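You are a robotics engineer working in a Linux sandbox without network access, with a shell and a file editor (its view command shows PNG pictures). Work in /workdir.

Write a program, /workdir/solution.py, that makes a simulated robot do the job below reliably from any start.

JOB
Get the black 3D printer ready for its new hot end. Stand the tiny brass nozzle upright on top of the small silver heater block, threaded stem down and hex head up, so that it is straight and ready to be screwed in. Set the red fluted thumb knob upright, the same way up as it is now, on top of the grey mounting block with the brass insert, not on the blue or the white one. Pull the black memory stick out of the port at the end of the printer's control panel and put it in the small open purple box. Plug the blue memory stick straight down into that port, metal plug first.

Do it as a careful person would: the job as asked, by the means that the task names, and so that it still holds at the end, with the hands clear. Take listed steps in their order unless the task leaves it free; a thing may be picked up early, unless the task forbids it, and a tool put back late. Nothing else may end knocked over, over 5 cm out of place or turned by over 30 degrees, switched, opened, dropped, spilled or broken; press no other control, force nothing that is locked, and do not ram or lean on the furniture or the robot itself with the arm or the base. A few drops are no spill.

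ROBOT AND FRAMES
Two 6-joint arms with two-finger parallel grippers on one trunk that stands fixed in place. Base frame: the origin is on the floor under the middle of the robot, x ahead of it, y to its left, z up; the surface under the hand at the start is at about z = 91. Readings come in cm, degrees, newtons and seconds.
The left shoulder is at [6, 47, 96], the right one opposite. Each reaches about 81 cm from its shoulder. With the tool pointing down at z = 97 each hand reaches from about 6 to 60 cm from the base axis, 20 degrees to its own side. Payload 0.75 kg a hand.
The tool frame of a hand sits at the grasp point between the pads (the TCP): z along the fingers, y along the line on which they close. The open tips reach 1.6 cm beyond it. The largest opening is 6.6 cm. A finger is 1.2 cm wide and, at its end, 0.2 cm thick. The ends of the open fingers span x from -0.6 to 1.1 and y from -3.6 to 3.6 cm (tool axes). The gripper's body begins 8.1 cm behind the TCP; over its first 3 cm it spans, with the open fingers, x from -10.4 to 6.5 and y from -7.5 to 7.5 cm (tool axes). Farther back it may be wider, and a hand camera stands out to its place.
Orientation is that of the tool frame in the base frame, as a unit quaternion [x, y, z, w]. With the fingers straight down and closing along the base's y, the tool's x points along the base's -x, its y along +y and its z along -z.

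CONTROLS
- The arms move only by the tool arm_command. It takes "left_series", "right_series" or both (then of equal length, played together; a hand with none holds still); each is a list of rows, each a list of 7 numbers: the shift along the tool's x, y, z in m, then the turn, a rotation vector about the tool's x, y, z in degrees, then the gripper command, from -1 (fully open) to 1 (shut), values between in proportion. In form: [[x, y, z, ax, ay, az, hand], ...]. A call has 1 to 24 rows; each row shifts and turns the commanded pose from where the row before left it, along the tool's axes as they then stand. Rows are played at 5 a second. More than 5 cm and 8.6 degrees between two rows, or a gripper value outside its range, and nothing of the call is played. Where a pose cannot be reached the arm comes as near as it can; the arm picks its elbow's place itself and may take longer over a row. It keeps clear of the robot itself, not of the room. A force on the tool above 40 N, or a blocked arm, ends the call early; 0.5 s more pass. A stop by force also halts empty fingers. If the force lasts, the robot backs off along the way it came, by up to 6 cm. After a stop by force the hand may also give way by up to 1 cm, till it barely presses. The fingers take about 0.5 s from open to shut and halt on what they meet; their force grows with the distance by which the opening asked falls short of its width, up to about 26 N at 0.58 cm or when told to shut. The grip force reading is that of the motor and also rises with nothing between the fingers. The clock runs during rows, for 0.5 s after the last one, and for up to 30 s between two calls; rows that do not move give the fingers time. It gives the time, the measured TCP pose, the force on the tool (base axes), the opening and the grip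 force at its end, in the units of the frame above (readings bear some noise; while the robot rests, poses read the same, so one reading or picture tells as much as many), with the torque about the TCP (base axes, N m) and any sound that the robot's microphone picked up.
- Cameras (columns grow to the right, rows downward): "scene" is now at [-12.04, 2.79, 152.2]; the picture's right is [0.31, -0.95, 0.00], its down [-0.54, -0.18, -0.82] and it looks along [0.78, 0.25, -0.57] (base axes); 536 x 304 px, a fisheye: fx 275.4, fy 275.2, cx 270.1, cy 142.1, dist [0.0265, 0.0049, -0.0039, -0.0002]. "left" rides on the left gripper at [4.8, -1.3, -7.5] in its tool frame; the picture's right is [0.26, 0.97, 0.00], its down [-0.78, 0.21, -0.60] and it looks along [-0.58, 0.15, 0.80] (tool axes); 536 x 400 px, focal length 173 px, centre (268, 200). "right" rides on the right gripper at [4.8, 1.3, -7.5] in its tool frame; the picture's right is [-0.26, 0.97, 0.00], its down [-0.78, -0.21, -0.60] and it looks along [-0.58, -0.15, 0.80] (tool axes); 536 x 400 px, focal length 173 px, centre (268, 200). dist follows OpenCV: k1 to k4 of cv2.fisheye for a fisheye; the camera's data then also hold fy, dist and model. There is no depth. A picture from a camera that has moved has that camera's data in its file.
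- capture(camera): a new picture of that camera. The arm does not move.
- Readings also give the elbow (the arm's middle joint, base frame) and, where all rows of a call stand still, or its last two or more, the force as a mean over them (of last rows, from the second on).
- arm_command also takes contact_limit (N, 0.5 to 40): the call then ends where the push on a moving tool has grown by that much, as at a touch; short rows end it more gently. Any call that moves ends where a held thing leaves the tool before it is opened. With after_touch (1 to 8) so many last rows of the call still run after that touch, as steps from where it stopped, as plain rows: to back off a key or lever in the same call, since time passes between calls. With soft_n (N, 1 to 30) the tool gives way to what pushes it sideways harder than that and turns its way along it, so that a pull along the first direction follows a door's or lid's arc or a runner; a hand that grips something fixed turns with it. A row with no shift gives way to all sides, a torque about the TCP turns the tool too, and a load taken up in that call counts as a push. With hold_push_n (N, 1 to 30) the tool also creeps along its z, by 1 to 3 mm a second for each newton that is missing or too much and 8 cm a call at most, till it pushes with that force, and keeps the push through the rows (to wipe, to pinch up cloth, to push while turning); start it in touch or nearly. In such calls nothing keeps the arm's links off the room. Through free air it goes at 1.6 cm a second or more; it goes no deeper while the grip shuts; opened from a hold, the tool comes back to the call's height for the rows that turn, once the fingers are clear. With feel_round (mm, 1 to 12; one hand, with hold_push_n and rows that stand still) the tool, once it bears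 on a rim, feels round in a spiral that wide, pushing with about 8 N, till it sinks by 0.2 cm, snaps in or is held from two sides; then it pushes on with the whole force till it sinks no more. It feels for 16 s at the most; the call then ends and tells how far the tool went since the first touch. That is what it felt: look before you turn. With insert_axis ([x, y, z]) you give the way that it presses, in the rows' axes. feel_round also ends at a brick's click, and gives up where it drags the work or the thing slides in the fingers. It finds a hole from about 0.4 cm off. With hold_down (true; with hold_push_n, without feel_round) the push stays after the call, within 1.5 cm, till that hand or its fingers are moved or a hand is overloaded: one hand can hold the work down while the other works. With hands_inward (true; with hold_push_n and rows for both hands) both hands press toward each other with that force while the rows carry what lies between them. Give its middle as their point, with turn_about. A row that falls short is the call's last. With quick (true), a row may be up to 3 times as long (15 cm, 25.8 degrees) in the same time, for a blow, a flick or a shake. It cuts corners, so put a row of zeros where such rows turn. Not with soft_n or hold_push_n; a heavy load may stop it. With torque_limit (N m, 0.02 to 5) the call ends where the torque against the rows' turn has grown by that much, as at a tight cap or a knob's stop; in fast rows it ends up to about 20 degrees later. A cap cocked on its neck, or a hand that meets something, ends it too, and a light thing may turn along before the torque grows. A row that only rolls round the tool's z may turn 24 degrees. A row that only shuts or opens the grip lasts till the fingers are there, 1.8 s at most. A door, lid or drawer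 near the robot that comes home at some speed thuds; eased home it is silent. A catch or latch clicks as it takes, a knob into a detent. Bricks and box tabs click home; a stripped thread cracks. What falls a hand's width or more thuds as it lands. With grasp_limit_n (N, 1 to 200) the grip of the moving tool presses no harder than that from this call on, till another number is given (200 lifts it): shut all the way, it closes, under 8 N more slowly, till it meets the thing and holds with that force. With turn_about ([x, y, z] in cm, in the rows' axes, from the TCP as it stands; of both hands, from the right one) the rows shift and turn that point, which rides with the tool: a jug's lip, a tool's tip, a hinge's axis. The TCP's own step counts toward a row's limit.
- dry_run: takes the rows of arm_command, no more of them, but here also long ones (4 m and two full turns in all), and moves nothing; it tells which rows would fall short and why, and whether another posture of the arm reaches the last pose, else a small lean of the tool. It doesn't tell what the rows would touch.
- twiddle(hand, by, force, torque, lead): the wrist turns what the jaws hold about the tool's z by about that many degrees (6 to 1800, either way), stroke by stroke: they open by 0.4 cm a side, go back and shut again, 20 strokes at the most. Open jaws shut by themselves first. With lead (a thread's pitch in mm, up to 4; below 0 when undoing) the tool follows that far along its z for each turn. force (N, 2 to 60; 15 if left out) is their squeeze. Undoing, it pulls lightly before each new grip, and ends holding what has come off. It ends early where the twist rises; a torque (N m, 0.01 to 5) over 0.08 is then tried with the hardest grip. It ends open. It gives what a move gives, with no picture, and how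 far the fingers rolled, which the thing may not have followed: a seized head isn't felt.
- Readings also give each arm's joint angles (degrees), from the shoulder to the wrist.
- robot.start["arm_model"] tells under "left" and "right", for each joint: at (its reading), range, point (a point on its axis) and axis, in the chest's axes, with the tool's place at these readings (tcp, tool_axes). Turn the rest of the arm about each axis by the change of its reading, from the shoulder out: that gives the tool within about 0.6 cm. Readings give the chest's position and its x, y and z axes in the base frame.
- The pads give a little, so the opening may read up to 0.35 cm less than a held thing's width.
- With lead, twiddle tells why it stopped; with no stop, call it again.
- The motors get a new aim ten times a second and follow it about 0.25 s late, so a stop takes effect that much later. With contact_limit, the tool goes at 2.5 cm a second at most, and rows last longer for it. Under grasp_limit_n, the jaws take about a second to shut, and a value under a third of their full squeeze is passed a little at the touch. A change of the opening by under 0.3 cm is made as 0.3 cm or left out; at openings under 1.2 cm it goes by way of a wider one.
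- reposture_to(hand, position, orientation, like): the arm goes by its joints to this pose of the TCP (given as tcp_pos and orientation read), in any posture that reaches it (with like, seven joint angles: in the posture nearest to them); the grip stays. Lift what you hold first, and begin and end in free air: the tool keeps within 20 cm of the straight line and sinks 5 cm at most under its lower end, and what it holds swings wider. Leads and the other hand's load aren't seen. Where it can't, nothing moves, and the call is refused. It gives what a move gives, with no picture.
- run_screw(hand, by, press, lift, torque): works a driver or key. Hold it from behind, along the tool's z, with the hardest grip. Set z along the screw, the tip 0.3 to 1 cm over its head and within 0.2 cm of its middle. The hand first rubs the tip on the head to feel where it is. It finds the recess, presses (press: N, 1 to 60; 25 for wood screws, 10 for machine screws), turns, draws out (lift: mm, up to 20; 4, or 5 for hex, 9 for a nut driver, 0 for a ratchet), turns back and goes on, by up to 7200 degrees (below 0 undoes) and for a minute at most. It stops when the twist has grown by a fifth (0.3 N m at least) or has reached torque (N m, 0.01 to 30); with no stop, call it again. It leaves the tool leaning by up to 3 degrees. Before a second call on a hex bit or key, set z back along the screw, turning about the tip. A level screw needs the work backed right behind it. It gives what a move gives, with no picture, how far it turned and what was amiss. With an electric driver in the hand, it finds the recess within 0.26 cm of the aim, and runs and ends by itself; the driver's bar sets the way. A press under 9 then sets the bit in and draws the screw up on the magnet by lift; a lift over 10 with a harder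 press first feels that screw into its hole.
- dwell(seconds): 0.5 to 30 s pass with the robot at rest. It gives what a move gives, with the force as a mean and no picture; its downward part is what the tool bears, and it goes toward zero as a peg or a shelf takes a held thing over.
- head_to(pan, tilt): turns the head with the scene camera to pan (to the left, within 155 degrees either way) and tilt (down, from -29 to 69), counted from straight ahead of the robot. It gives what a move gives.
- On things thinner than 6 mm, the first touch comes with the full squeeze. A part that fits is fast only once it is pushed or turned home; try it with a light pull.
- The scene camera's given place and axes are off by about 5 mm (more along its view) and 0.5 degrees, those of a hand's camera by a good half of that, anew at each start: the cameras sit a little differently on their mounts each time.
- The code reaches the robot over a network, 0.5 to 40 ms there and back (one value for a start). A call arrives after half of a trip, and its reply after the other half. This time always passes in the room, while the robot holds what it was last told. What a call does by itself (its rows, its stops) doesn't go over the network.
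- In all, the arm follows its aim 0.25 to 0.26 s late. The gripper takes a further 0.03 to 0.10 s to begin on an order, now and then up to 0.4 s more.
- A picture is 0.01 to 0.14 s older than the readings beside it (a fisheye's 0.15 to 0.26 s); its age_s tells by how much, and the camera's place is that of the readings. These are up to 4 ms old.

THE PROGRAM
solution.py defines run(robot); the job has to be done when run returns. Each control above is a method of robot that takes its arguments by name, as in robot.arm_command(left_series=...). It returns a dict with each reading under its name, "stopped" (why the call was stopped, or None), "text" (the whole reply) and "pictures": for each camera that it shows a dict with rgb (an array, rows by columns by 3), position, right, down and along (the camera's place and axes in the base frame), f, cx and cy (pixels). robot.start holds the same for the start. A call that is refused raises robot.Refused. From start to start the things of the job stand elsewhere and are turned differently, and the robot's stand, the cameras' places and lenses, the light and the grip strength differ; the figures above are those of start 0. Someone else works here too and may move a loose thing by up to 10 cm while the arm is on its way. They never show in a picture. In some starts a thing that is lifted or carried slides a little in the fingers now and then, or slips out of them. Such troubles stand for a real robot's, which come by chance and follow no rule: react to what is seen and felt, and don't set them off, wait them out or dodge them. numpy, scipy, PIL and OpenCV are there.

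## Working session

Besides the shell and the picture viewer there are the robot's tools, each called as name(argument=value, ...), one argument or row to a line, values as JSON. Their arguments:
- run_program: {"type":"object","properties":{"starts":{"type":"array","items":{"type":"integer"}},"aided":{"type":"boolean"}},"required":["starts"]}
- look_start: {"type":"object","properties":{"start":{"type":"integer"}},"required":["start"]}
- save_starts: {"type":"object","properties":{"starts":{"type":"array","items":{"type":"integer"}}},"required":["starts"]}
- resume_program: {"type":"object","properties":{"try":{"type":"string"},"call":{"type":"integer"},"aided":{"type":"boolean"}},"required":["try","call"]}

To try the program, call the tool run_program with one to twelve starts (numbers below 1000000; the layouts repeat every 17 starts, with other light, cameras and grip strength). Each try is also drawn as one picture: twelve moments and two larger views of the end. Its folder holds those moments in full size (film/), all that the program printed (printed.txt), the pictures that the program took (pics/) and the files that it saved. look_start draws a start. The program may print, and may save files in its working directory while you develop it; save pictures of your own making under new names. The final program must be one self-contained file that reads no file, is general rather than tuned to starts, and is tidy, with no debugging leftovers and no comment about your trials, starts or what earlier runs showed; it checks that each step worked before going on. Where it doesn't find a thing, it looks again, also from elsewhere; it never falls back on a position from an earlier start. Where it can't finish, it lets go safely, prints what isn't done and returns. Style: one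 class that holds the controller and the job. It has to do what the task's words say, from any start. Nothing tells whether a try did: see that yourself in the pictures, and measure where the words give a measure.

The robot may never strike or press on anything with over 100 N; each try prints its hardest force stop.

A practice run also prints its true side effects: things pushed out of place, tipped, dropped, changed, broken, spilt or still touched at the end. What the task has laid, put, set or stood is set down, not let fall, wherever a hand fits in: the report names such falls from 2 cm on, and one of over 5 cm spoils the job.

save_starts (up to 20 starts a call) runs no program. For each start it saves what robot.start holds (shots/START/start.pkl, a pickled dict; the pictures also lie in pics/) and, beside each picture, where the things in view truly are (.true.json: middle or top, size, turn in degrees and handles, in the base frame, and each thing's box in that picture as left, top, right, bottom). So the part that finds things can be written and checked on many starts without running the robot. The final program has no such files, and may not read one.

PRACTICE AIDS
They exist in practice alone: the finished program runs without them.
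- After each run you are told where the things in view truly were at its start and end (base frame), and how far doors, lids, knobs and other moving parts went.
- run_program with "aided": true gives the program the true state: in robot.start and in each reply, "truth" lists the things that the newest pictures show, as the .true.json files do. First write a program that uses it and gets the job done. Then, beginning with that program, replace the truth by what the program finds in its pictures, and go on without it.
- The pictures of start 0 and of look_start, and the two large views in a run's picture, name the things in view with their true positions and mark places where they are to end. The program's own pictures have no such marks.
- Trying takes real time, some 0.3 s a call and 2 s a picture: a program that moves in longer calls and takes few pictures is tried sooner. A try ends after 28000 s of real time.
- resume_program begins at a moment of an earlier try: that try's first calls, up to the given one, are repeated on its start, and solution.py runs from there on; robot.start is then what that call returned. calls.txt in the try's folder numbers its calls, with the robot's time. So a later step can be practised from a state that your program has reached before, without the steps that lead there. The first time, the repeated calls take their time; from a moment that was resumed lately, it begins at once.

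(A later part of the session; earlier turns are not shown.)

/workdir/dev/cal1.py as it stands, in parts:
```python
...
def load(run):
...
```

```bash
cd /workdir; cat dev/src/30_vision* dev/src/35_bundle* dev/src/40_reach*
```

```text
# ---------------------------------------------------------------- vision

SURE = 0.74  # the merit from which a thing counts as found


def make_view(name, picture):
    """A picture with its colours scaled so that the bench is white, and its lens."""
    image = picture["rgb"].astype(np.float32)
    smooth = cv2.blur(image, (5, 5))
    upper = smooth[:len(smooth) * 2 // 3].reshape(-1, 3)
    level = upper.min(1)
    bench = upper[(level >= 0.8 * np.percentile(level, 97)) & (level >= 0.6 * upper.max(1))]
    white = np.median(bench, 0) if len(bench) else np.full(3, 200.0)
    axes = Rotation.from_matrix(np.transpose([picture[key] for key in ("right", "down", "along")]))
    return SimpleNamespace(
        camera=name, image=image / white.astype(np.float32), size=np.array(image.shape[1::-1]),
        read=frame(axes.as_matrix(), picture["position"]), sightings=[],
        focal=np.array([picture["f"], picture.get("fy", picture["f"])]),
        centre=np.array([picture["cx"], picture["cy"]]) - 0.5,
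        fisheye=np.array(picture["dist"]) if picture.get("model") == "fisheye" else None)


def project(view, points):
    """Pixels at which points of the base frame show."""
    points = (points - view.pose[:3, 3]) @ view.pose[:3, :3]
    flat = points[..., :2] / np.maximum(points[..., 2:], 0.05)
    if view.fisheye is not None:
        radius = np.maximum(norm(flat), 1e-9)
        angle = np.arctan(radius)
        flat = flat * (angle * np.polyval([*view.fisheye[::-1], 1], angle ** 2) / radius)[..., None]
    return flat * view.focal + view.centre


def sight_line(view, pixels):
    """Unit directions in which pixels look."""
    flat = (np.asarray(pixels, float) - view.centre) / view.focal
    if view.fisheye is not None:
        angle = radius = np.maximum(norm(flat), 1e-9)
        for _ in range(5):
            angle = radius / np.polyval([*view.fisheye[::-1], 1], angle ** 2)
        flat = flat * (np.tan(np.minimum(angle, 1.5)) / radius)[..., None]
    return unit(np.concatenate([flat, np.ones_like(flat[..., :1])], -1)) @ view.pose[:3, :3].T


def on_level(view, pixels, height):
    """Where the sight lines of pixels come down to a height."""
    rays, eye = sight_line(view, pixels), view.pose[:3, 3]
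    return eye + rays * (height - eye[2]) / np.minimum(rays[..., 2:], -1e-3)


def in_sight(view, points, screens=()):
    """Which points lie inside the picture and behind none of the screens."""
    pixels = project(view, points)
    inside = ((pixels >= 3) & (pixels <= view.size - 4)).all(-1)
    return inside & ~hidden(screens, view.pose[:3, 3], points) if len(points) else inside


def sample(image, pixels):
    grid = np.asarray(pixels, np.float32).reshape(-1, pixels.shape[-2], 2)
    values = cv2.remap(image, grid, None, cv2.INTER_LINEAR, borderMode=cv2.BORDER_REPLICATE)
    return values.reshape(pixels.shape[:-1] + image.shape[2:])


def likeness(colours, paint):
    """Which colours lie within a paint's range."""
    hue, saturation, value = np.moveaxis(cv2.cvtColor(colours, cv2.COLOR_RGB2HSV), -1, 0)
    hues, saturations, values = (np.transpose(paint[key]) for key in ("hue", "saturation", "value"))
    return ((np.abs((hue - hues[0] + 180) % 360 - 180) <= hues[1]) & (value >= values[0]) & (value <= values[1])
            & (saturation >= saturations[0]) & (saturation <= saturations[1]))


def outline(view, shape, pose, screens=(), spacing=1.5):
    """Points along the visible edges of a shape at a pose, and the share of it that is in sight.

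    Each has its place on the shape, its pixel, the outward normal there, the pixel of its
    part's middle and that part's paint.
    """
    eye, found = apply(invert(pose), view.pose[:3, 3]), []
    for part in shape:
        if part.paint is None:
            continue
        facing = (part.planes @ np.r_[eye, 1] > 0)[part.faces]
        shown = facing[:, 0] != facing[:, 1]
        if not PAINTS[part.paint]["signed"]:
            shown |= facing.all(1) & (np.prod(part.planes[part.faces, :3], 1).sum(1) < 0.5) & (len(part.planes) == 6)
        ends = part.points[part.ends[shown]]
        tips = project(view, apply(pose, ends))
        run = tips[:, 1] - tips[:, 0]
        counts = np.diff(np.round(np.r_[0, np.cumsum(np.minimum(norm(run) / spacing, 25))])).astype(int)
        edge = np.repeat(np.arange(len(ends)), counts)
        share = (np.arange(len(edge)) - (np.cumsum(counts) - counts)[edge] + 0.5) / counts[edge]
        points = ends[edge, 0] + share[:, None] * (ends[edge, 1] - ends[edge, 0])
        pixels, middle = project(view, apply(pose, points)), project(view, apply(pose, part.middle))
        normals = unit(run[edge, ::-1] * (1, -1))
        normals *= np.sign((normals * (pixels - middle)).sum(1, keepdims=True))
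        keep = np.ones(len(points), bool)
        for other in shape:
            if other is not part and len(points):
                entry = crossing(other, eye, points, 0.01)
                merges = other.paint == part.paint and PAINTS[part.paint]["signed"]
                keep &= entry == np.inf if merges else entry > 1 - 0.1 / norm(eye - part.middle)
        shared = {key: np.repeat([value], keep.sum(), 0) for key, value in {**PAINTS[part.paint], "middle": middle}.items()}
        found.append(dict(points=points[keep], pixels=pixels[keep], normals=normals[keep], **shared))
    edges = SimpleNamespace(**{key: np.concatenate([part[key] for part in found]) for key in found[0]})
    visible = in_sight(view, apply(pose, edges.points), screens)
    return select(edges, visible), visible.sum() / max(len(visible), 1)


def select(edges, keep):
    return SimpleNamespace(**{name: values[keep] for name, values in vars(edges).items()})


def trace(view, edges, reach):
    """How far outward each edge point shows in the picture (px), and how strongly."""
    steps = np.arange(-reach - 1, reach + 1.01, 0.5)
    colours = sample(view.image, edges.pixels[:, None] + steps[:, None] * edges.normals[:, None])
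    profile = np.einsum("nsc,nc->ns", colours, edges.mix)
    slope = (profile[:, :-3] - profile[:, 3:]) / 1.5
    slope = np.where(edges.signed[:, None], slope, np.abs(slope))
    steps = (steps[:-3] + steps[3:]) / 2
    best = (slope * np.exp(-0.5 * (steps / reach) ** 2)).argmax(1)
    rows = np.arange(len(best))
    for _ in range(2):
        best = np.clip(best, 1, len(steps) - 2)
        best += (slope[rows, best + 1] > slope[rows, best]).astype(int) - (slope[rows, best - 1] > slope[rows, best])
    best = np.clip(best, 1, len(steps) - 2)
    before, peak, after = (slope[rows, best + k] for k in (-1, 0, 1))
    vertex = 0.5 * (after - before) / np.maximum(2 * peak - before - after, 1e-6)
    return steps[best] + 0.5 * np.clip(vertex, -1, 1), np.where(np.abs(vertex) <= 1, peak, 0)


def misfit(view, edges, pose, tolerance):
    """Weighted misses of traced edge points, and their rates for a twist of the shape."""
    points = apply(pose, edges.points)
    pixels = project(view, points + 1e-3 * np.eye(4, 3, -1)[:, None])
    miss = ((edges.pixels - pixels[0]) * edges.normals).sum(1)
    pull = ((pixels[1:] - pixels[0]) * edges.normals).sum(2).T / 1e-3
    rows = np.c_[pull, np.cross(points, pull), miss]
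    weight = edges.weight / (1 + (miss / tolerance) ** 2)
    rows -= 0.7 * np.outer(edges.signed, (weight * edges.signed) @ rows) / ((weight @ edges.signed) + 1e-9)
    rows *= np.sqrt(weight)[:, None]
    return rows[:, :6], rows[:, 6]


def fit(view, shape, pose, spread, screens=(), reaches=(2.5, 2, 1.5)):
    """Lay a shape's outline on the picture's edges; spread is the doubt in pose (a covariance)."""
    prior, step = np.linalg.inv(spread), np.zeros(6)
    for reach in reaches:
        edges, visible = outline(view, shape, nudge(pose, step), screens)
        if len(edges.points) < 6:
            return None
        offset, strength = trace(view, edges, reach)
        edges.pixels += (offset + edges.inset)[:, None] * edges.normals
        edges.weight = np.clip(strength / 0.06 - 0.4, 0, 1) * min(1, 40 / len(offset)) / 0.5 ** 2
        for _ in range(2):
            rates, miss = misfit(view, edges, nudge(pose, step), reach / 3)
            rates = rates @ adjoint(shift(*pose[:3, 3] + step[:3]))
            step += np.linalg.solve(rates.T @ rates + prior, rates.T @ miss - prior @ step)
    pose = nudge(pose, step)
    miss = ((edges.pixels - project(view, apply(pose, edges.points))) * edges.normals).sum(1)
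    support = np.mean(np.clip(strength / 0.06 - 0.4, 0, 1) * np.exp(-0.5 * (miss / 0.8) ** 2))
    inside = likeness(sample(view.image, (0.7 * edges.pixels + 0.3 * edges.middle)[None]), vars(edges))[0]
    around = likeness(sample(view.image, (edges.pixels + 3 * edges.normals)[None]), vars(edges))[0]
    score = support * inside.mean() * (1 - 0.7 * np.mean(around & edges.signed))
    return SimpleNamespace(pose=pose, edges=edges, visible=visible, support=support, score=score,
                           strain=step @ prior @ step, spread=np.linalg.inv(rates.T @ rates + prior))


def slide(view, edges, radius):
    """The shift (px) within a radius at which an outline lies best on edges, and how well."""
    edges = select(edges, slice(None, None, 1 + len(edges.points) // 50))
    steps = np.arange(-int(radius), int(radius) + 1.0)
    shifts = np.stack(np.meshgrid(steps, steps), -1).reshape(-1, 2)
    shifts = shifts[norm(shifts) <= radius]
    pixels = edges.pixels + shifts[:, None]
    change = sample(view.image, pixels - edges.normals) - sample(view.image, pixels + edges.normals)
    slope = (change * edges.mix).sum(2) / 2
    slope = np.where(edges.signed, slope, np.abs(slope))
    score = (slope / (np.abs(slope) + 0.08)).mean(1)
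    return shifts[score.argmax()], score.max()


def doubt(length, degrees):
    """Covariance of a pose from its deviations along and about the base's axes."""
    return np.diag(np.r_[np.broadcast_to(length, 3), np.broadcast_to(degrees, 3) * DEG] ** 2)


def scale(view, point):
    """Pixels to a cm at a point."""
    return view.focal[0] / norm(point - view.pose[:3, 3])


def blobs(view, thing, grid, allowed, count=4):
    """Points of a grid on the bench at which a patch of a thing's colour and size shows."""
    paint = PAINTS["orange" if thing.name == "printer" else thing.shape[0].paint]
    points = grid + apply(thing.rests[0][0], thing.centre)[2] * Z
    pixels = project(view, points)
    colours = sample(cv2.GaussianBlur(view.image, (0, 0), 0.5), pixels)
    plan = (likeness(colours, paint) & ((pixels >= 0) & (pixels < view.size)).all(-1)).astype(np.float32)
    cells = thing.reach / norm(grid[0, 1] - grid[0, 0])
    around = plan
    if not paint["signed"]:
        grey = np.clip(colours.mean(2) * 200, 0, 255).astype(np.uint8)
        ground = cv2.medianBlur(grey, int(5 * cells) | 1)
        around = np.clip(cv2.absdiff(grey, ground) / 16, 0, 1)
        plan = around * plan * (ground > 145) * np.where(grey > ground, 0.4, 1)
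    response = cv2.GaussianBlur(plan, (0, 0), 0.6 * cells) - cv2.GaussianBlur(around, (0, 0), 1.5 * cells)
    peaks = (response == cv2.dilate(response, np.ones((int(3 * cells) | 1,) * 2))) & (response > 0.07) & allowed
    return points[peaks][np.argsort(-response[peaks])[:count]]


def match(view, thing, point, screens):
    """The best fit of a thing that rests on the bench and shows about at a point."""
    pixel, tries = project(view, point), []
    for poses in thing.rests:
        height = BENCH + apply(poses[0], thing.centre)[2]
        ranked = []
        for pose in poses:
            edges, visible = outline(view, thing.shape, shift(*on_level(view, pixel, height)[:2], BENCH) @ pose, screens)
            if visible > 0.5 and len(edges.points) >= 6:
                step, score = slide(view, edges, min(1.5 + 0.45 * thing.reach * scale(view, point), 10))
                ranked.append((score, shift(*on_level(view, pixel + step, height)[:2], BENCH) @ pose))
        tries += sorted(ranked, key=lambda entry: -entry[0])[:3]
    loose = doubt((0.5, 0.5, 0.015 * norm(point - view.pose[:3, 3])), (2, 2, 8))
    fits = [(fit(view, thing.shape, pose, loose, screens), pose) for _, pose in tries]
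    found, pose = max((entry for entry in fits if entry[0]), key=lambda entry: entry[0].score, default=(None, None))
    if found:
        middle = apply(pose, thing.centre)
        place = on_level(view, project(view, apply(found.pose, thing.centre)), middle[2])
        found.rest = shift(*place) @ turn("z", pose_error(pose, found.pose)[5]) @ shift(*-middle) @ pose
    return found


def merit(view, thing, found):
    """How far a fit can be trusted: the more, the nearer and the less hidden the thing."""
    return found.score * min(1, scale(view, found.pose[:3, 3]) / 8, 0.2 + found.visible) ** 0.4
# ---------------------------------------------------------------- calibration
# The motors' readings are some degrees off. The errors of the arms and cameras and the
# places of the things are therefore estimated together, from all outlines seen so far.


def unknown(*sigma):
    """Numbers to be estimated, expected to be zero within sigma."""
    return SimpleNamespace(value=np.zeros(len(sigma)), sigma=np.array(sigma, float))


def unknown_pose(length, degrees):
    return unknown(*np.broadcast_to(length, 3), *np.broadcast_to(degrees, 3) * DEG)


def arm_errors():
    return SimpleNamespace(zero=unknown(*np.array((1, 1, 1, 1.5, 2.5, 3)) * DEG),
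                           base=unknown_pose((0.4, 0.3, 0.2), 0.3), mount=unknown_pose((0.2, 0.2, 0.4), 0.35))


def true_base(arm):
    return shift(*arm.shoulder) @ from_twist(arm.errors.base.value) @ shift(*-arm.shoulder)


def true_frames(arm, joints):
    """Where the links and the tool truly are at these readings."""
    base = true_base(arm)
    return [base @ pose for pose in link_frames(arm, joints + arm.errors.zero.value)]


def readings_for(arm, pose):
    """The joint readings at which the tool truly has a pose (or a stack of them)."""
    return inverse(arm, invert(true_base(arm)) @ pose) - arm.errors.zero.value


def aim_view(view):
    """Set a view's pose by the present estimates, and list how each unknown moves it."""
    if view.arm is None:
        view.pose = view.read @ from_twist(view.mount.value) @ from_twist(view.slack.value)
        view.links = [(view.mount, adjoint(view.pose)), (view.slack, adjoint(view.pose))]
        return
    errors = view.arm.errors
    frames = true_frames(view.arm, view.joints)
    view.tool = frames[-1] @ shift(z=-15) @ from_twist(view.slack.value) @ shift(z=15)
    view.pose = view.tool @ invert(forward(view.arm, view.joints)) @ view.read @ from_twist(view.mount.value)
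    points, axes = joint_lines(frames)
    twists = np.hstack([np.cross(points, axes), axes]).T
    view.links = [(view.mount, adjoint(view.pose)), (view.slack, adjoint(view.tool @ shift(z=-15))),
                  (errors.zero, twists), (errors.base, adjoint(shift(*view.arm.shoulder)))]


def spot(pose, length=(5, 5, 0.02), degrees=(0.2, 0.2, 60)):
    """A place at which something rests."""
    return SimpleNamespace(anchor=pose, pose=pose, error=unknown_pose(length, degrees))


def links_of(view, place):
    """How each unknown moves a place (or, with none, the fingers) as a view's camera sees it."""
    camera = [(item, -rate) for item, rate in view.links]
    return camera[:1] if place is None else camera + [(place.error, adjoint(shift(*place.pose[:3, 3])))]


def adjust(views, tolerance):
    """One Gauss-Newton step over all sightings. Returns the unknowns' columns and covariance."""
    columns, items, terms = {}, [], []
    for view in views:
        for place, edges in view.sightings:
            links = links_of(view, place)
            for item, _ in links:
                if id(item) not in columns:
                    columns[id(item)] = 6 * len(items) + np.arange(6)
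                    items.append(item)
            rates, miss = misfit(view, edges, view.tool if place is None else place.pose, tolerance)
            rates = rates @ np.hstack([rate for _, rate in links])
            terms.append((np.concatenate([columns[id(item)] for item, _ in links]), rates.T @ rates, rates.T @ miss))
    prior = np.ravel([item.sigma for item in items]) ** -2.0
    matrix, pull = np.diag(prior), -prior * np.ravel([item.value for item in items])
    for where, square, linear in terms:
        matrix[np.ix_(where, where)] += square
        pull[where] += linear
    covariance = np.linalg.inv(matrix)
    for item, step in zip(items, (covariance @ pull).reshape(-1, 6)):
        item.value += step
    for view in views:
        aim_view(view)
        for place, _ in view.sightings:
            if place is not None:
                place.pose = nudge(place.anchor, place.error.value)
    return SimpleNamespace(columns=columns, covariance=covariance, items=items)


def expected_doubt(estimate, view, place):
    """Covariance of a place's pose relative to a view's camera, about the place's origin."""
    to_origin = adjoint(shift(*-place.pose[:3, 3]))
    links = [(item, to_origin @ rate) for item, rate in links_of(view, place)]
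    total = sum(rate * item.sigma ** 2 @ rate.T for item, rate in links if id(item) not in estimate.columns)
    known = [(estimate.columns[id(item)], rate) for item, rate in links if id(item) in estimate.columns]
    if known:
        where, rates = (np.hstack(parts) for parts in zip(*known))
        total = total + rates @ estimate.covariance[np.ix_(where, where)] @ rates.T
    return total
# ---------------------------------------------------------------- reach, room and grips

SEAT = shift(z=5.5)                                         # a plugged stick, in the printer's frame
PAD = np.array((0.36, 0.0, 1.6))                            # middle of the fingers' ends, in the tool frame
SLACK = np.array((0.12, 1.1, 0.25, 0.15, 0.15, 0.15)) * DEG  # half the band in which friction holds a joint
DROOP = np.array((0, 1.25, 0.2, 0, 0, 0)) * DEG             # middle of that band


def make_arm(start, hand):
    arm = arm_geometry(start, hand)
    arm.errors, arm.palm = arm_errors(), palm_shape(hand)
    arm.finger_points, arm.palm_points = scatter(fingers_shape(0.0)[::2], 0.55), scatter(arm.palm, 1.6)
    arm.play, arm.grip, arm.load = np.zeros(6), -1.0, None
    arm.home = np.array((-np.sign(arm.shoulder[1]) * 15, -28, 106, 0, 100, 0)) * DEG
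    return arm


def arm_shape(arm):
    """The hand and the two long links as they stand."""
    frames = true_frames(arm, arm.joints)
    links = [moved([solid(block((-4.5, 4.5), (-4.5, 4.5), (-3, length + 3)))], frames[i])[0]
             for i, length in ((1, arm.upper), (2, arm.fore))]
    return moved(fingers_shape(round(arm.width, 2)) + arm.palm, frames[-1]) + links


def room(arm, joints, width, obstacles, floor=None):
    """The least room to spare (cm) between an arm in a posture and the obstacles."""
    frames = true_frames(arm, joints)
    finger = arm.finger_points + width / 2 * Y
    hand = np.vstack([finger, finger * (1, -1, 1), arm.palm_points])
    links = np.vstack([np.linspace(frames[i][:3, 3], frames[i + 1][:3, 3], 11)[skip:] for i, skip in ((1, 5), (2, 1))])
    points = np.vstack([apply(frames[-1], hand), links])
    wanted = np.r_[0.1 + 0.05 * (PAD[2] - hand[:, 2]), np.full(len(links), 5.0)]
    if arm.load and floor is not None:
        carried = apply(frames[-1] @ arm.load.pose, arm.load.thing.body[0].points)
        points, wanted = np.vstack([points, carried]), np.r_[wanted, np.full(len(carried), 0.3)]
    spare = (distance(obstacles, points) - wanted).min()
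    return spare if floor is None else min(spare, points[:, 2].min() - floor)


def effort(arm, poses):
    """How awkward tool poses are for an arm (inf if impossible), and the readings for them."""
    joints = readings_for(arm, poses)
    _, _, elbow, forearm, wrist, roll = np.moveaxis(joints, -1, 0) / DEG
    corners = np.vstack([part.points for part in arm.palm])
    lowest = (poses[..., 2, :3] @ corners.T).min(-1) + poses[..., 2, 3] - BENCH
    with np.errstate(invalid="ignore"):
        fine = (((joints > arm.limits[:, 0] + 5 * DEG) & (joints < arm.limits[:, 1] - 5 * DEG)).all(-1)
                & (elbow > 17) & (wrist > 14) & (lowest > 0.7))
    cost = ((np.maximum(55 - elbow, 0) / 25) ** 2 + (np.maximum(35 - wrist, 0) / 15) ** 2 + (forearm / 70) ** 2
            + (roll / 130) ** 2 + (np.maximum(2.5 - lowest, 0) / 1.2) ** 2)
    return np.where(fine, cost, np.inf), joints


def pinch(points, yaws, leans, depth):
    """Tool poses that close about points, from every yaw and lean (degrees), with the tips depth beyond them."""
    poses = (turn("z", np.array(yaws)[:, None] * DEG) @ turn("y", (180 - np.array(leans)) * DEG)
             @ shift(*depth * Z - PAD)).reshape(-1, 4, 4)
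    return np.concatenate([shift(*point) @ poses for point in points])


def choices(poses, cost=0.0, width=0.0):
    """A stack of poses, each with a cost and, for grips, the width held."""
    return SimpleNamespace(poses=poses, cost=cost + np.zeros(len(poses)), width=width + np.zeros(len(poses)))


def grips_of(name):
    """The ways to hold a thing, as tool poses in its frame."""
    if name == "nozzle":
        poses = pinch([(0, 0, 1.35)], range(0, 360, 10), range(-140, 141, 7), 0.55)
        corner = (1 - np.cos(6 * np.arctan2(poses[:, 1, 1], poses[:, 0, 1]) + np.pi)) / 2
        return choices(poses, 0.5 * corner + (np.arcsin(poses[:, 2, 0]) / DEG + 20) ** 2 / 40 ** 2, 0.85)
    if name == "knob":
        poses = pinch([(0, 0, 0.55)], range(0, 360, 15), range(-56, 57, 7), 0.35)
        return choices(poses, (np.arcsin(poses[:, 2, 0]) / DEG + 10) ** 2 / 45 ** 2, 4.0)
    along = (4.3,) if name == "black stick" else (2.0, 3.2)
    poses = pinch([(0, 0, z) for z in along], range(0, 360, 90), range(-180, 180, 6), 0.9)
    return choices(poses, 0.0, np.where(np.abs(poses[:, 0, 1]) > 0.5, 1.8, 0.9))


def above(pose, height):
    """The tool's place on its way to or from a pose: upward and back along the fingers."""
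    return shift(*height * unit(Z - pose[:3, 2])) @ pose
```

```bash
cd /workdir; cat dev/src/50_see* dev/src/60_move* dev/src/80_job* dev/src/90_main*; cat dev/debug.py; cat dev/hooks.py; cat dev/build.sh; cat dev/lib.py; cat dev/mont.py
```

```text
# ---------------------------------------------------------------- the controller and the job


class Job:
    def __init__(self, robot):
        self.robot = robot
        self.arms = {hand: make_arm(robot.start, hand) for hand in ("left", "right")}
        self.things = catalogue()
        self.views = []
        self.estimate = SimpleNamespace(columns={})
        self.head_mount = unknown_pose((0.5, 0.5, 0.7), 0.6)
        self.grid = np.stack(np.meshgrid(np.arange(15, 85, 0.25), np.arange(-70, 70, 0.25), BENCH,
                                         indexing="ij"), -1)[:, :, 0]
        self.note(robot.start)

    def note(self, reply):
        """Take the readings of a reply."""
        for hand, arm in self.arms.items():
            pose = frame(Rotation.from_quat(reply[f"{hand}_orientation"]).as_matrix(), reply[f"{hand}_tcp_pos"])
            arm.joints = inverse(arm, pose)
            arm.width, arm.force = reply[f"{hand}_grip_width"], np.array(reply[f"{hand}_force"])
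        return reply

    def tool(self, arm):
        return true_frames(arm, arm.joints)[-1]

    def other(self, arm):
        return self.arms["left" if arm.hand == "right" else "right"]

    def bodies(self, *but):
        """The solids of everything whose place is known."""
        return [part for thing in self.things.values() if thing.spot and all(thing is not one for one in but)
                for part in moved(thing.body, thing.spot.pose)]

    # ------------------------------------------------------------ seeing

    def look(self, camera):
        return self.study(camera, self.robot.capture(camera=camera)["pictures"][camera])

    def study(self, camera, picture):
        """Find what a picture shows, and improve all estimates by it."""
        view = make_view(camera, picture)
        view.arm = arm = self.arms.get(camera)
        view.mount = arm.errors.mount if arm else self.head_mount
        view.slack = unknown_pose(0.025, 0.06) if arm else unknown_pose(0.2, 0.2)
        view.joints = arm.joints if arm else None
        aim_view(view)
        if self.views:
            self.views[-1].image = None
        self.views.append(view)
        if arm and arm.width > 2 and not arm.load:
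            self.sight_fingers(view)
        view.screens = [part for one in self.arms.values() for part in arm_shape(one)[:5 if one is arm else None]]
        for one in self.arms.values():
            if one.load:
                view.screens += moved(one.load.thing.body, self.tool(one) @ one.load.pose)
        loose = [thing for thing in self.things.values()
                 if all(not one.load or one.load.thing is not thing for one in self.arms.values())]
        for thing in loose:
            if thing.spot:
                self.track(view, thing)
        self.refine(view)
        found = [self.detect(view, thing) for thing in loose if thing.merit < SURE]
        if any(found):
            self.refine(view)
        return view

    def sight_fingers(self, view):
        """The fingers' outline tells how the camera sits on the hand."""
        first = id(view.mount) not in self.estimate.columns
        found = fit(view, fingers_shape(round(view.arm.width, 2))[:2], view.tool, doubt(0.3, 0.3),
                    reaches=(8, 5, 3, 2, 1.5) if first else (3, 1.5))
        if found and found.support > 0.5:
            edges = select(found.edges, found.edges.points[:, 2] > -1.9)
            edges.weight *= 0.25
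            view.sightings.append((None, edges))

    def screens_for(self, view, thing):
        return view.screens + self.bodies(thing)

    def track(self, view, thing):
        """Fit a thing where it is expected. One that should show and does not has lost its merit."""
        pose, screens = thing.spot.pose, self.screens_for(view, thing)
        middle, eye = apply(pose, thing.centre), view.pose[:3, 3]
        if unit(middle - eye) @ view.pose[:3, 2] < 0.45:
            return
        edges, visible = outline(view, thing.shape, pose, screens)
        if visible < 0.45 or len(edges.points) < 10:
            return
        spread, size = expected_doubt(self.estimate, view, thing.spot), scale(view, middle)
        across = view.pose[:3, :2]
        radius = min(1.5 + size * (0.1 + 3 * np.trace(across.T @ spread[:3, :3] @ across) ** 0.5), 30)
        step, _ = slide(view, edges, radius)
        guess = shift(*eye + norm(middle - eye) * sight_line(view, project(view, middle) + step) - middle) @ pose
        found = fit(view, thing.shape, guess, 2 * spread + doubt(0.1, 1), screens)
        if found and found.score > 0.5:
            self.enter(view, thing, found)
        elif visible > 0.85 and size > 5 and thing.name != "printer":
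            if thing.merit < SURE:
                thing.refuted.append(middle)
            thing.merit = 0.0

    def enter(self, view, thing, found):
        view.sightings.append((thing.spot, found.edges))
        thing.merit, thing.seen = max(thing.merit, merit(view, thing, found)), view

    def detect(self, view, thing):
        """Search a picture for a thing that lies on the bench."""
        printer, allowed = self.things["printer"], self.grid[..., 0] > 0
        if thing is not printer:
            if not printer.spot:
                return False
            x, y, _ = np.moveaxis(apply(invert(printer.spot.pose), self.grid), -1, 0)
            allowed = (((y > -1.5) & (x < 4)) | (y > 5.5) | (x < -6)) & np.any(
                [norm(self.grid - arm.shoulder) < 78 for arm in self.arms.values()], 0)
        for point in thing.refuted:
            allowed &= norm((self.grid - point)[..., :2]) > 2.5
        screens = self.screens_for(view, thing)
        fits = [match(view, thing, point, screens) for point in blobs(view, thing, self.grid, allowed)]
        fits = [found for found in fits if found
                and all(rival.merit < merit(view, thing, found) - 0.1 for rival in self.rivals(thing, found.rest))]
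        ranked = [(merit(view, thing, found) * 0.93 ** rank, found) for rank, found in enumerate(fits)]
        best, found = max(ranked, key=lambda entry: entry[0], default=(0, None))
        if best < max(thing.merit + 0.03, 0.4):
            return False
        for rival in self.rivals(thing, found.rest):
            rival.spot, rival.merit = None, 0.0
        view.sightings = [entry for entry in view.sightings if not thing.spot or entry[0] is not thing.spot]
        thing.spot, thing.merit = spot(found.rest, degrees=(0.2, 0.2, 60)), 0.0
        self.enter(view, thing, found)
        return True

    def rivals(self, thing, pose):
        """The other things that are believed to lie where a thing would at a pose."""
        return [rival for rival in self.things.values()
                if rival.spot and rival is not thing and not {rival.name, thing.name} & {"printer", "box"}
                and norm((apply(rival.spot.pose, rival.centre) - apply(pose, thing.centre))[:2])
                < max(rival.reach, thing.reach) + 0.4]

    def refine(self, view):
        """Fit all unknowns to all sightings, and drop those of the new view that disagree."""
        def miss(place, edges):
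            pixels = project(view, apply(view.tool if place is None else place.pose, edges.points))
            return np.average(np.abs(((edges.pixels - pixels) * edges.normals).sum(1)), weights=edges.weight + 1e-6)

        if not view.sightings:
            return
        tolerance = max(miss(*entry) for entry in view.sightings)
        while tolerance > 1.2:
            adjust(self.views, tolerance)
            tolerance /= 2.5
        self.estimate = adjust(self.views, 0.6)
        view.sightings = [entry for entry in view.sightings if miss(*entry) < 1.0]
        for thing in self.things.values():
            if thing.seen is view and all(place is not thing.spot for place, _ in view.sightings):
                thing.seen, thing.merit = None, thing.merit if thing.name == "printer" else 0.0

    # ------------------------------------------------------------ moving

    def send(self, arm, rows, **options):
        """Play rows; returns why they were stopped, if they were."""
        for first in range(0, len(rows), 24):
            series = {f"{arm.hand}_series": [[*map(float, row), arm.grip] for row in rows[first:first + 24]]}
            reply = self.note(self.robot.arm_command(**series, **options))
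            if reply["stopped"]:
                return reply["stopped"]
        return None

    def follow(self, arm, path, pace=3.0, **options):
        """Go through joint readings, pace cm a row. Each joint is led by its friction band."""
        def command(joints):
            return forward(arm, joints + arm.play * SLACK - DROOP)

        poses, start = [command(arm.joints)], arm.joints
        for goal in path:
            before = arm.play
            arm.play = np.where(np.abs(goal - start) > 0.04 * DEG, np.sign(goal - start), before)
            if arm.play[1] != before[1]:
                poses.append(command(start))
            share = np.linspace(0, 1, 9)[:, None]
            probes = command(start + share * (goal - start))
            steps = np.array([to_twist(invert(a) @ b) for a, b in zip(probes, probes[1:])])
            count = int(8 * max(norm(steps[:, :3]).max() / pace, norm(steps[:, 3:]).max() / (2.2 * pace * DEG))) + 1
            poses += list(command(start + np.linspace(0, 1, count + 1)[1:, None] * (goal - start)))
            start = goal
        rows = [to_twist(invert(a) @ b) / np.repeat((100, DEG), 3) for a, b in zip(poses, poses[1:])]
        return self.send(arm, rows + [np.zeros(6)], **options)

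    def glide(self, arm, goal, pace=1.2, **options):
        """Move the tool along a straight line."""
        start = self.tool(arm)
        error = pose_error(start, goal)
        count = int(max(norm(error[:3]) / 2.5, norm(error[3:]) / (10 * DEG))) + 1
        path = readings_for(arm, np.array([nudge(start, error * (k + 1) / count) for k in range(count)]))
        if np.isnan(path).any():
            raise RuntimeError("the way is out of reach")
        return self.follow(arm, path, pace, **options)

    def settle(self, arm, goal, tolerance=0.06, point=PAD):
        """Bring a point of the tool to where it is at a goal pose, without lifting the shoulder by a hair."""
        for _ in range(6):
            error = pose_error(self.tool(arm) @ shift(*point), goal @ shift(*point))
            if norm(error[:3]) < tolerance and norm(error[3:]) < 1.5 * DEG:
                break
            frames = true_frames(arm, arm.joints)
            centres, axes = joint_lines(frames)
            weights = np.repeat((1, 2.0), 3)
            rates = weights[:, None] * np.hstack([np.cross(axes, apply(frames[-1], point) - centres), axes]).T
            step = np.linalg.lstsq(rates, weights * error, rcond=1e-3)[0]
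            if -0.5 * DEG < step[1] * arm.play[1] < 0:
                step = np.linalg.lstsq(rates * (1, 0, 1, 1, 1, 1), weights * error, rcond=1e-3)[0]
            self.follow(arm, [arm.joints + step], 0.6)

    def open_to(self, arm, width):
        arm.grip = float(np.clip(1 - width / 3.3, -1, 1))
        self.send(arm, [np.zeros(6)] * 2)

    def route(self, arm, goal):
        """The shortest of some ways to a posture that leave room all along, or else the roomiest."""
        def lifted(joints, degrees):
            return joints - degrees * DEG * np.array((0, 1, 0, 0, 0, 0))

        def tucked(joints):
            return np.r_[joints[0], arm.home[1:5], joints[5]]

        def drawn_in(joints):
            return joints + np.array((0, -22, 22, 0, 0, 0)) * DEG

        start, obstacles = arm.joints, self.bodies() + arm_shape(self.other(arm))
        spare = functools.partial(room, arm, width=arm.width, obstacles=obstacles, floor=BENCH + 1.5)
        ends = [(true_frames(arm, joints)[-1], spare(joints)) for joints in (start, goal)]
        leaving = [[], [lifted(start, 5)], [lifted(start, 12)], [drawn_in(start)], [drawn_in(start), tucked(start)],
                   [lifted(start, 8), tucked(start)]]
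        arriving = [[], [lifted(goal, 5)], [lifted(goal, 12)], [drawn_in(goal)], [tucked(goal), drawn_in(goal)],
                    [tucked(goal), lifted(goal, 8)]]
        ways = [np.array([start] + out + back + [goal]) for out in leaving for back in arriving]
        ways = [way for way in ways if ((way[1:] > arm.limits[:, 0]) & (way[1:] < arm.limits[:, 1])).all()]
        best, best_score = None, -np.inf
        for way in sorted(ways, key=lambda way: np.abs(np.diff(way[:, :3], axis=0)).sum()):
            score = 0.0
            for a, b in zip(way, way[1:]):
                count = int((np.abs(b - a) * (60, 60, 40, 20, 22, 10)).sum() / 2.5) + 2
                for joints in np.linspace(a, b, count)[1:]:
                    if score <= best_score:
                        break
                    pose = true_frames(arm, joints)[-1]
                    wanted = min(2.0, *(end + 0.15 * norm(pose_error(pose, near) * (1, 1, 1, 10, 10, 10)) - 0.3
                                        for near, end in ends))
                    score = min(score, spare(joints) - wanted)
            if score > best_score:
                best, best_score = way[1:], score
            if score >= 0:
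                break
        return best if best_score > -1.5 else None

    def travel(self, arm, joints):
        way = self.route(arm, joints)
        if way is None and norm(self.other(arm).joints - self.other(arm).home) > 0.2 and not self.other(arm).load:
            self.park(self.other(arm))
            way = self.route(arm, joints)
        if way is None:
            raise RuntimeError("there is no clear way")
        if self.follow(arm, way):
            raise RuntimeError("the arm met something")

    def park(self, arm):
        if norm(arm.joints - arm.home) > 0.2:
            way = self.route(arm, arm.home)
            if way is None or self.follow(arm, way):
                raise RuntimeError("the arm cannot withdraw")

    def view_from(self, point, arms, height, yaw=0.0, lean=20.0):
        """Look at a point from about height cm, with the hand turned and leaning about as wished."""
        options = []
        for arm in arms:
            bearing = np.arctan2(*(point - arm.shoulder)[1::-1]) / DEG
            yaws, leans = np.arange(-90, 91, 15), np.arange(0, 61, 10)
            wish = (((yaws[:, None] - yaw) / 30) ** 2 + ((leans - lean) / 20) ** 2).ravel()
            for extra in (0, 4, 9):
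                cost, joints = effort(arm, pinch([point], bearing + yaws, leans, -height - extra))
                options += [(c + extra / 4, arm, q) for c, q in zip(cost + wish, joints) if np.isfinite(c)]
        obstacles, solids = self.bodies(), self.bodies(*(t for t in self.things.values() if t.name != "printer"))
        for _, arm, joints in sorted(options, key=lambda option: option[0])[:120]:
            eye = apply(true_frames(arm, joints)[-1], (4.8, 0, -7.5))
            if room(arm, joints, 6.6, obstacles, BENCH + 3) > 1.5 and not hidden(solids, eye, point[None])[0]:
                if distance(arm_shape(self.other(arm)), np.linspace(eye, point, 8), 20).min() < 14:
                    self.park(self.other(arm))
                self.travel(arm, joints)
                return self.look(arm.hand)
        return None

    # ------------------------------------------------------------ the job

    def survey(self):
        """Find the printer, then look the bench over from above; this also calibrates both arms."""
        printer, black = self.things["printer"], self.things["black stick"]
        black.merit, printer.body = 1.0, printer.body + moved(black.body, SEAT)
        for camera in ("scene", "left", "right"):
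            self.study(camera, self.robot.start["pictures"][camera])
        for pan in (0, -25, 25):
            if printer.merit < 0.5:
                self.note(self.robot.head_to(pan=pan, tilt=40))
                self.look("scene")
        if not printer.spot:
            raise RuntimeError("the printer is not in sight")
        for arm in self.arms.values():
            self.park(arm)
        self.note(self.robot.head_to(pan=0, tilt=42))
        self.look("scene")
        for hand, x, y, height, yaw in (("right", 0, 5, 15, -20), ("right", -3, 14, 17, 35),
                                        ("left", 5, 11, 17, 0), ("left", -4, 24, 15, 40), ("left", 8, 27, 15, -35)):
            self.view_from(apply(printer.spot.pose, (x, y, 1)), [self.arms[hand]], height, yaw)

    def run(self):
        self.survey()


def run(robot):
    Job(robot).run()


# ======== DEV ONLY ========
import pickle, time, traceback
np.set_printoptions(linewidth=200, suppress=True, precision=2)
TN = {'brass nozzle':'nozzle','heater block':'heater','red fluted knob':'knob','grey mounting block':'grey block','purple project box':'box','blue memory stick':'blue stick','black memory stick':'black stick','printer one stick port':'printer'}
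LOG = []; TRUTH = {}; TXT = open('log.txt', 'w')
def say(*a):
    print('[%d]' % len(LOG), *a, file=TXT); TXT.flush()
class Spy:
    def __init__(s, r): s.r = r; s.start = r.start; s.Refused = r.Refused; s.t = 0; s.clock = 0; s.tr(r.start)
    def tr(s, r):
        for t in r.get('truth', []):
            if t['name'] in TN: TRUTH[TN[t['name']]] = t
    def __getattr__(s, n):
        def f(**k):
            t = time.time(); r = getattr(s.r, n)(**k); s.t += time.time() - t; s.tr(r); s.clock = r.get('clock', s.clock)
            LOG.append((n, k, r))
            if r.get('stopped') or 'reach' in r.get('text', '') and n != 'dry_run': say('STOP', r['stopped'], r['text'][:160].split('\n')[0])
            return r
        return f
def terr(th, pose=None):
    t = TRUTH.get(th.name)
    if not t or (pose is None and not th.spot): return ''
    P = th.spot.pose if pose is None else pose
    if th.name == 'printer': return str((P[:2, 3] - t['top'][:2]).round(2))
    return str((apply(P, (0, 0, {'nozzle': 1., 'knob': 1., 'grey block': 1., 'heater': .55, 'box': 1.3}.get(th.name, 2.6))) - t['centre']).round(2))
def wrap(name, after=None, before=None):
    f = getattr(Job, name, None)
    if f is None: return
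    def g(self, *a, **k):
        if before: before(self, *a, **k)
        r = f(self, *a, **k)
        if after: after(self, r, *a, **k)
        return r
    setattr(Job, name, g)
wrap('study', lambda s, v, *a: say('view', v.camera, 'F' * any(p is None for p, _ in v.sightings), ' '.join('%s%s%.2f%s' % (t.name[:4], '*' if t.seen is v else '-', t.merit, terr(t) if t.seen is v else '') for t in s.things.values() if t.spot)))
#HOOKS
def run(robot):
    spy = Spy(robot); t = time.time(); c = time.process_time(); job = Job(spy)
    try:
        (globals().get('experiment') or Job.run)(job)
    except Exception:
        traceback.print_exc(); say(traceback.format_exc())
    finally:
        print('calls %d pics %d clock %.0f real %.0f cpu %.0f' % (len(LOG), len(job.views), spy.clock, time.time() - t, time.process_time() - c))
        for h, a in job.arms.items(): say(h, 'zero', a.errors.zero.value / DEG, 'base', a.errors.base.value * [1, 1, 1, 57, 57, 57], 'mount', a.errors.mount.value * [1, 1, 1, 57, 57, 57])
        say('final', ' '.join('%s %.2f %s' % (t.name, t.merit, terr(t)) for t in job.things.values()))
        for _, _, r in LOG:
            for p in r.get('pictures', {}).values(): p['rgb'] = cv2.imencode('.png', p['rgb'])[1]
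        pickle.dump((robot.start, LOG), open('log.pkl', 'wb'))
#!/bin/bash
# build.sh            -> final solution.py ; build.sh dev [experiment.py] -> with logging
cd /workdir
python3 - "$@" <<'P'
import glob,sys
fs=sorted(glob.glob('dev/src/*.py')); out=''
for f in fs:
    t=open(f).read(); n=int(f.split('/')[-1][:2])
    out+=t+('\n' if n==0 else '\n\n' if n<50 else '')
if len(sys.argv)>1:
    d=open('dev/debug.py').read()
    import os
    h=open('dev/hooks.py').read() if os.path.exists('dev/hooks.py') else ''
    out+=d.replace('#HOOKS',h+(open(sys.argv[2]).read() if len(sys.argv)>2 else ''))
open('solution.py','w').write(out); compile(out,'solution.py','exec'); print(len(out.split('\n')),'lines')
P
import glob,os,pickle,sys,json,time
for _f in sorted(glob.glob('/workdir/dev/src/*.py')):
    if os.path.basename(_f)<'50': exec(compile(open(_f).read(),_f,'exec'))
_cls=[f for f in sorted(glob.glob('/workdir/dev/src/*.py')) if os.path.basename(f)>='50']
if _cls:
    open('/tmp/_cls.py','w').write(''.join(open(f).read() for f in _cls)); exec(compile(open('/tmp/_cls.py').read(),'/tmp/_cls.py','exec'))
np.set_printoptions(linewidth=200,suppress=True,precision=2)
sys.path.insert(0,'/workdir/dev')
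from mont import mont
def tool(r,h): return frame(Rotation.from_quat(r[h+'_orientation']).as_matrix(),r[h+'_tcp_pos'])
def canvas(v,k=2.,gamma=.7,top=1.15):
    return cv2.resize(((np.clip(v.image/top,0,1))**gamma*255).astype(np.uint8)[:,:,::-1],None,fx=k,fy=k,interpolation=cv2.INTER_CUBIC)
def wire(b,v,shape,pose,k,col=(0,255,0),org=(0,0)):
    eye=apply(invert(pose),v.pose[:3,3])
    for p in shape:
        f=(p.planes@np.r_[eye,1]>0)[p.faces]; sharp=np.prod(p.planes[p.faces,:3],1).sum(1)<.75
        for e in p.points[p.ends[(f[:,0]!=f[:,1])|(f.all(1)&sharp)]]:
            s=apply(pose,np.linspace(e[0],e[1],12)); s=s[(s-v.pose[:3,3])@v.pose[:3,2]>.5]
            if len(s)>1:
                u=np.clip((project(v,s)-org+.5)*k-.5,-2e4,2e4); cv2.polylines(b,[(u*16).astype(np.int32)],False,col,1,cv2.LINE_AA,4)
def dots(b,px,k,col=(0,0,255),org=(0,0)):
    for u in px-np.array(org): cv2.circle(b,(int((u[0]+.5)*k),int((u[1]+.5)*k)),1,col,-1)
def patch(v,point,cm,size=160,gamma=.8,top=1.15,wires=(),pts=None,text=None):
    """crop about a world point, +-cm wide, hand pictures turned upright"""
    point=np.asarray(point,float); c=project(v,point); r=cm*norm(project(v,point+v.pose[:3,0]*.1)-c)/.1; k=size/2/r; org=c-r+.5
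    M=np.array([[k,0,(.5-org[0])*k-.5],[0,k,(.5-org[1])*k-.5]])
    b=cv2.warpAffine(v.image,M,(size,size),flags=cv2.INTER_CUBIC); b=(np.clip(b/top,0,1)**gamma*255).astype(np.uint8)[:,:,::-1].copy()
    for w in wires: wire(b,v,w[0],w[1],k,w[2] if len(w)>2 else (0,255,0),org)
    if pts is not None: dots(b,pts,k,org=org)
    if v.camera!='scene' and v.pose[2,1]>0: b=b[::-1,::-1].copy()
    if text: cv2.putText(b,text,(2,11),0,.38,(255,0,255),1)
    return b
NAMES={'brass nozzle':'nozzle','heater block':'heater','red fluted knob':'knob','grey mounting block':'mount','purple project box':'box','blue memory stick':'blue','black memory stick':'black','printer one stick port':'printer'}
def truth_pose(t):
    n=NAMES[t['name']]
    if n=='printer': return shift(*t['top'][:2],BENCH)
    P=shift(*t['centre'])@turn('z',t['yaw']*DEG)
    if n=='blue' and t['tilt']>45: return shift(*t['centre'][:2],91.45)@turn('z',t['yaw']*DEG)@turn('x',np.pi/2)@shift(z=-2.6)
    P[2,3]=t['foot_top_z'][0]; return P
import sys,cv2,numpy as np,glob,os
def mont(files,out,cols=2,scale=1.5,crop=None):
    ims=[]
    for f in files:
        a=cv2.imread(f) if isinstance(f,str) else f
        if crop: a=a[crop[1]:crop[3],crop[0]:crop[2]]
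        a=cv2.resize(a,None,fx=scale,fy=scale,interpolation=cv2.INTER_CUBIC)
        if isinstance(f,str): cv2.putText(a,os.path.basename(f)[:-4],(3,14),0,0.5,(0,255,255),1)
        ims.append(a)
    H=max(a.shape[0] for a in ims);W=max(a.shape[1] for a in ims)
    ims=[cv2.copyMakeBorder(a,0,H-a.shape[0]+2,0,W-a.shape[1]+2,cv2.BORDER_CONSTANT) for a in ims]
    while len(ims)%cols: ims.append(ims[0]*0)
    cv2.imwrite(out,np.vstack([np.hstack(ims[i:i+cols]) for i in range(0,len(ims),cols)]))
if __name__=='__main__':
    # dir cols scale crop|- ids...
    d,cols,scale,crop=sys.argv[1:5]
    fs=[]
    for i in sys.argv[5:]:
        fs+=sorted(glob.glob(f'{d}/pics/{i}*.png'))
    mont(fs,'/workdir/v/m.png',int(cols),float(scale),None if crop=='-' else [int(x) for x in crop.split(',')])cat: dev/hooks.py: No such file or directory
```

```bash
cd /workdir; ls runs/006_start0 runs/006_start0/pics runs/006_start0/film; python3 - <<'E'
import json,glob,numpy as np
for s in range(17):
    T={}
    for f in glob.glob(f'shots/{s}/pics/*.true.json')+glob.glob(f'shots/{s}/*.true.json'):
        d=json.load(open(f))
        for t in (d if isinstance(d,list) else d.get('things',[])):
            T[t['name']]=t
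    if s==0: print(list(T)); print(T.get('printer one stick port')); print(T.get('heater block'))
    P=np.array(T['printer one stick port']['top'][:2]) if 'printer one stick port' in T else np.zeros(2)
    print(s,P,' | '.join('%s %s'%(n.split()[0][:4]+n.split()[1][:2],(np.array(T[n]['centre'][:2])-P).round(1)) for n in T if 'centre' in T[n] and n not in('black memory stick','blue memory stick','printer one stick port')))
E
```

```text
runs/006_start0:
calls.txt
film
film.png
log.pkl
log.txt
pics
printed.txt
solution.py

runs/006_start0/film:
00_0s.png
01_7s.png
02_7s.png
03_10s.png
04_17s.png
05_17s.png
06_27s.png
07_27s.png
08_33s.png
09_39s.png
10_39s.png
11_39s.png

runs/006_start0/pics:
000_left.json
000_left.png
000_right.json
000_right.png
000_scene.json
000_scene.png
005_scene.json
005_scene.png
008_right.json
008_right.png
010_right.json
010_right.png
016_left.json
016_left.png
018_left.json
018_left.png
021_left.json
021_left.png
['brass nozzle', 'heater block', 'red fluted knob', 'grey mounting block', 'black memory stick', 'purple project box', 'blue memory stick', 'printer one stick port', 'printer one back right levelling wheel', 'printer two power button', 'printer one print head', 'printer one front right levelling wheel', 'printer one bed', 'printer one gantry', 'blank memory stick']
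{'name': 'printer one stick port', 'top': [46.0, -9.6, 96.5], 'size': [1.4, 0.7], 'yaw': 180.0}
{'name': 'heater block', 'centre': [46.8, 13.8, 91.5], 'size': [2.0, 2.0, 1.1], 'yaw': 157.0, 'tilt': 0, 'foot_top_z': [91.0, 92.1], 'box': [220, 175, 233, 187]}
0 [46.  -9.6] brasno [1.7 2.2] | heatbl [ 0.8 23.4] | redfl [-3.2 15.3] | greymo [ 8.8 33.5] | purppr [-13.2  10.9] | prinon [  2.2 -41.1] | printw [-27.7 -62.5] | prinon [ 15.1 -27.3] | prinon [  2.2 -15.7] | prinon [ 15.  -28.4] | prinon [ 21.9 -29.4] | blanme [12.  51.6]
1 [46.  -9.6] heatbl [13.7 25.8] | redfl [-12.3  15.6] | greymo [10.8 35.5] | purppr [-11.6   5.8] | prinon [  2.2 -41.1] | printw [-27.7 -62.5] | prinon [ 15.1 -27.3] | prinon [  2.2 -15.7] | prinon [ 15.  -28.4] | printw [-42.5 -63.1] | prinon [ 21.9 -29.4] | printw [-48. -63.]
2 [46.  -9.6] heatbl [-0.9  7.3] | redfl [-6.3 24.2] | greymo [10.9 25.2] | purppr [-12.2  10.2] | prinon [  2.2 -41.1] | printw [-27.7 -62.5] | prinon [ 15.1 -27.3] | prinon [  2.2 -15.7] | prinon [ 15.  -28.4] | prinon [ 21.9 -29.4] | printw [-48. -63.]
3 [46.  -9.6] brasno [-10.4  15.5] | heatbl [-2.1  9.3] | redfl [-0.4 16.3] | greymo [12.8 12.9] | purppr [-8.5  1.6] | prinon [  2.2 -15.7] | prinon [17.   2.4] | prinon [ 15.1 -27.3]
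4 [46.  -9.6] heatbl [-4.2 19.1] | redfl [-7.7 34.6] | greymo [10.8 27.9] | purppr [-11.5  12.9] | prinon [  2.2 -41.1] | printw [-27.7 -62.5] | prinon [ 15.1 -27.3] | prinon [  2.2 -15.7] | prinon [ 15.  -28.4] | prinon [ 21.9 -29.4] | printw [-48. -63.]
5 [ 51.  -34.6] brasno [-15.   19.8] | heatbl [14.9  7.6] | redfl [-10.5  29.3] | greymo [13.  23.5] | purppr [-11.6  -0.1] | prinon [  2.2 -15.7] | orange [12.  84.6] | bluege [12.  92.6]
6 [46.  -9.6] brasno [-13.4  16. ] | heatbl [4.4 7.3] | redfl [-12.5  25.6] | greymo [17.3 32.7] | purppr [-12.6  -1.2] | prinon [  2.2 -41.1] | printw [-27.7 -62.5] | prinon [ 15.1 -27.3] | prinon [  2.2 -15.7] | prinon [ 15.  -28.4] | prinon [ 21.9 -29.4] | blanme [12.  51.6] | printw [-48. -63.]
7 [46.  -9.6] heatbl [ 9.7 18.1] | redfl [-2.3 36.8] | greymo [15.  25.7] | purppr [-13.7   7.5] | prinon [  2.2 -41.1] | printw [-27.7 -62.5] | prinon [ 15.1 -27.3] | prinon [  2.2 -15.7] | prinon [ 15.  -28.4] | prinon [ 21.9 -29.4] | printw [-48. -63.] | blanme [12.  51.6]
8 [46.  -9.6] brasno [-7.6 12. ] | heatbl [ 4.1 22.6] | redfl [-10.7  35. ] | greymo [ 9.  20.1] | purppr [-6.8  4.2] | prinon [  2.2 -41.1] | printw [-27.7 -62.5] | prinon [  2.2 -15.7] | prinon [ 15.1 -27.3] | prinon [ 15.  -28.4] | prinon [ 21.9 -29.4] | blanme [12.  51.6]
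9 [ 51.  -14.6] heatbl [ 1.9 22.3] | redfl [-12.8  26.4] | greymo [ 8.6 14.1] | purppr [-12.1  -4.1] | prinon [  2.2 -15.7]
10 [ 46.  -29.6] heatbl [ 0.3 26.7] | redfl [-14.7  12.1] | greymo [16.9 13.9] | purppr [-13.8  -7.7] | prinon [  2.2 -15.7] | orange [12.  84.6] | prinon [ 15.1 -27.3] | prinon [17.   2.4] | bluege [12.  92.6] | ballbe [12.  59.6]
11 [ 51.  -24.6] heatbl [9.7 7.9] | redfl [ 6.5 30.4] | greymo [13.4 17.9] | purppr [-12.8  -7.8] | prinon [  2.2 -15.7] | ballbe [12.  59.6] | orange [12.  84.6]
12 [46.  -9.6] heatbl [13.6 26.3] | redfl [-13.5  31. ] | greymo [ 7.4 31.3] | purppr [-13.1  -0.6] | prinon [  2.2 -41.1] | printw [-27.7 -62.5] | prinon [  2.2 -15.7] | prinon [ 15.1 -27.3] | prinon [ 15.  -28.4] | prinon [ 21.9 -29.4] | blanme [12.  51.6] | printw [-48. -63.]
13 [46.  -9.6] heatbl [-3.9 22.3] | redfl [ 6.7 25.4] | greymo [13.9 13.8] | purppr [-12.6  -0.5] | prinon [  2.2 -41.1] | printw [-27.7 -62.5] | prinon [ 15.1 -27.3] | prinon [  2.2 -15.7] | prinon [ 15.  -28.4] | prinon [ 21.9 -29.4] | printw [-48. -63.]
14 [ 46.  -29.6] brasno [-10.8  23.5] | heatbl [14.7  9.8] | redfl [-9.6 15.7] | greymo [13.4 15.6] | purppr [-4.9  5.8] | prinon [  2.2 -15.7] | prinon [7.5 3.3] | orange [12.  84.6] | prinon [17.   2.5] | bluege [12.  92.6] | ballbe [12.  59.6] | prinon [ 15.1 -27.2] | blanme [12.  51.6]
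15 [ 46.  -29.6] heatbl [16.7 11.3] | redfl [ 0.2 26.2] | greymo [ 9.6 20. ] | purppr [-3.5  5.1] | prinon [7.5 3.3] | prinon [  2.2 -15.7] | orange [12.  84.6] | bluege [12.  92.6] | prinon [17.   2.4] | blanme [12.  51.6]
16 [46.  -9.6] heatbl [ 1.6 11.7] | redfl [-9.4 30.1] | greymo [18.4 27.6] | purppr [-11.8  -1.9] | prinon [  2.2 -15.7] | prinon [17.   2.4] | prinon [ 15.1 -27.3]
```

View /workdir/start0/pics/000_scene.png

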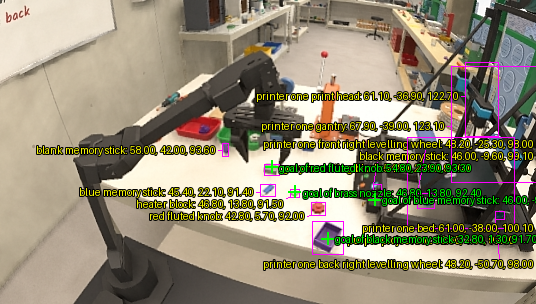

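```bash
cd /workdir; python3 dev/mont.py runs/006_start0 3 1.0 - 005 008 010 016 018 021; cat runs/006_start0/printed.txt | cut -c1-200 | head -20
```

```text
calls 16 pics 9 clock 39 real 50 cpu 10
```

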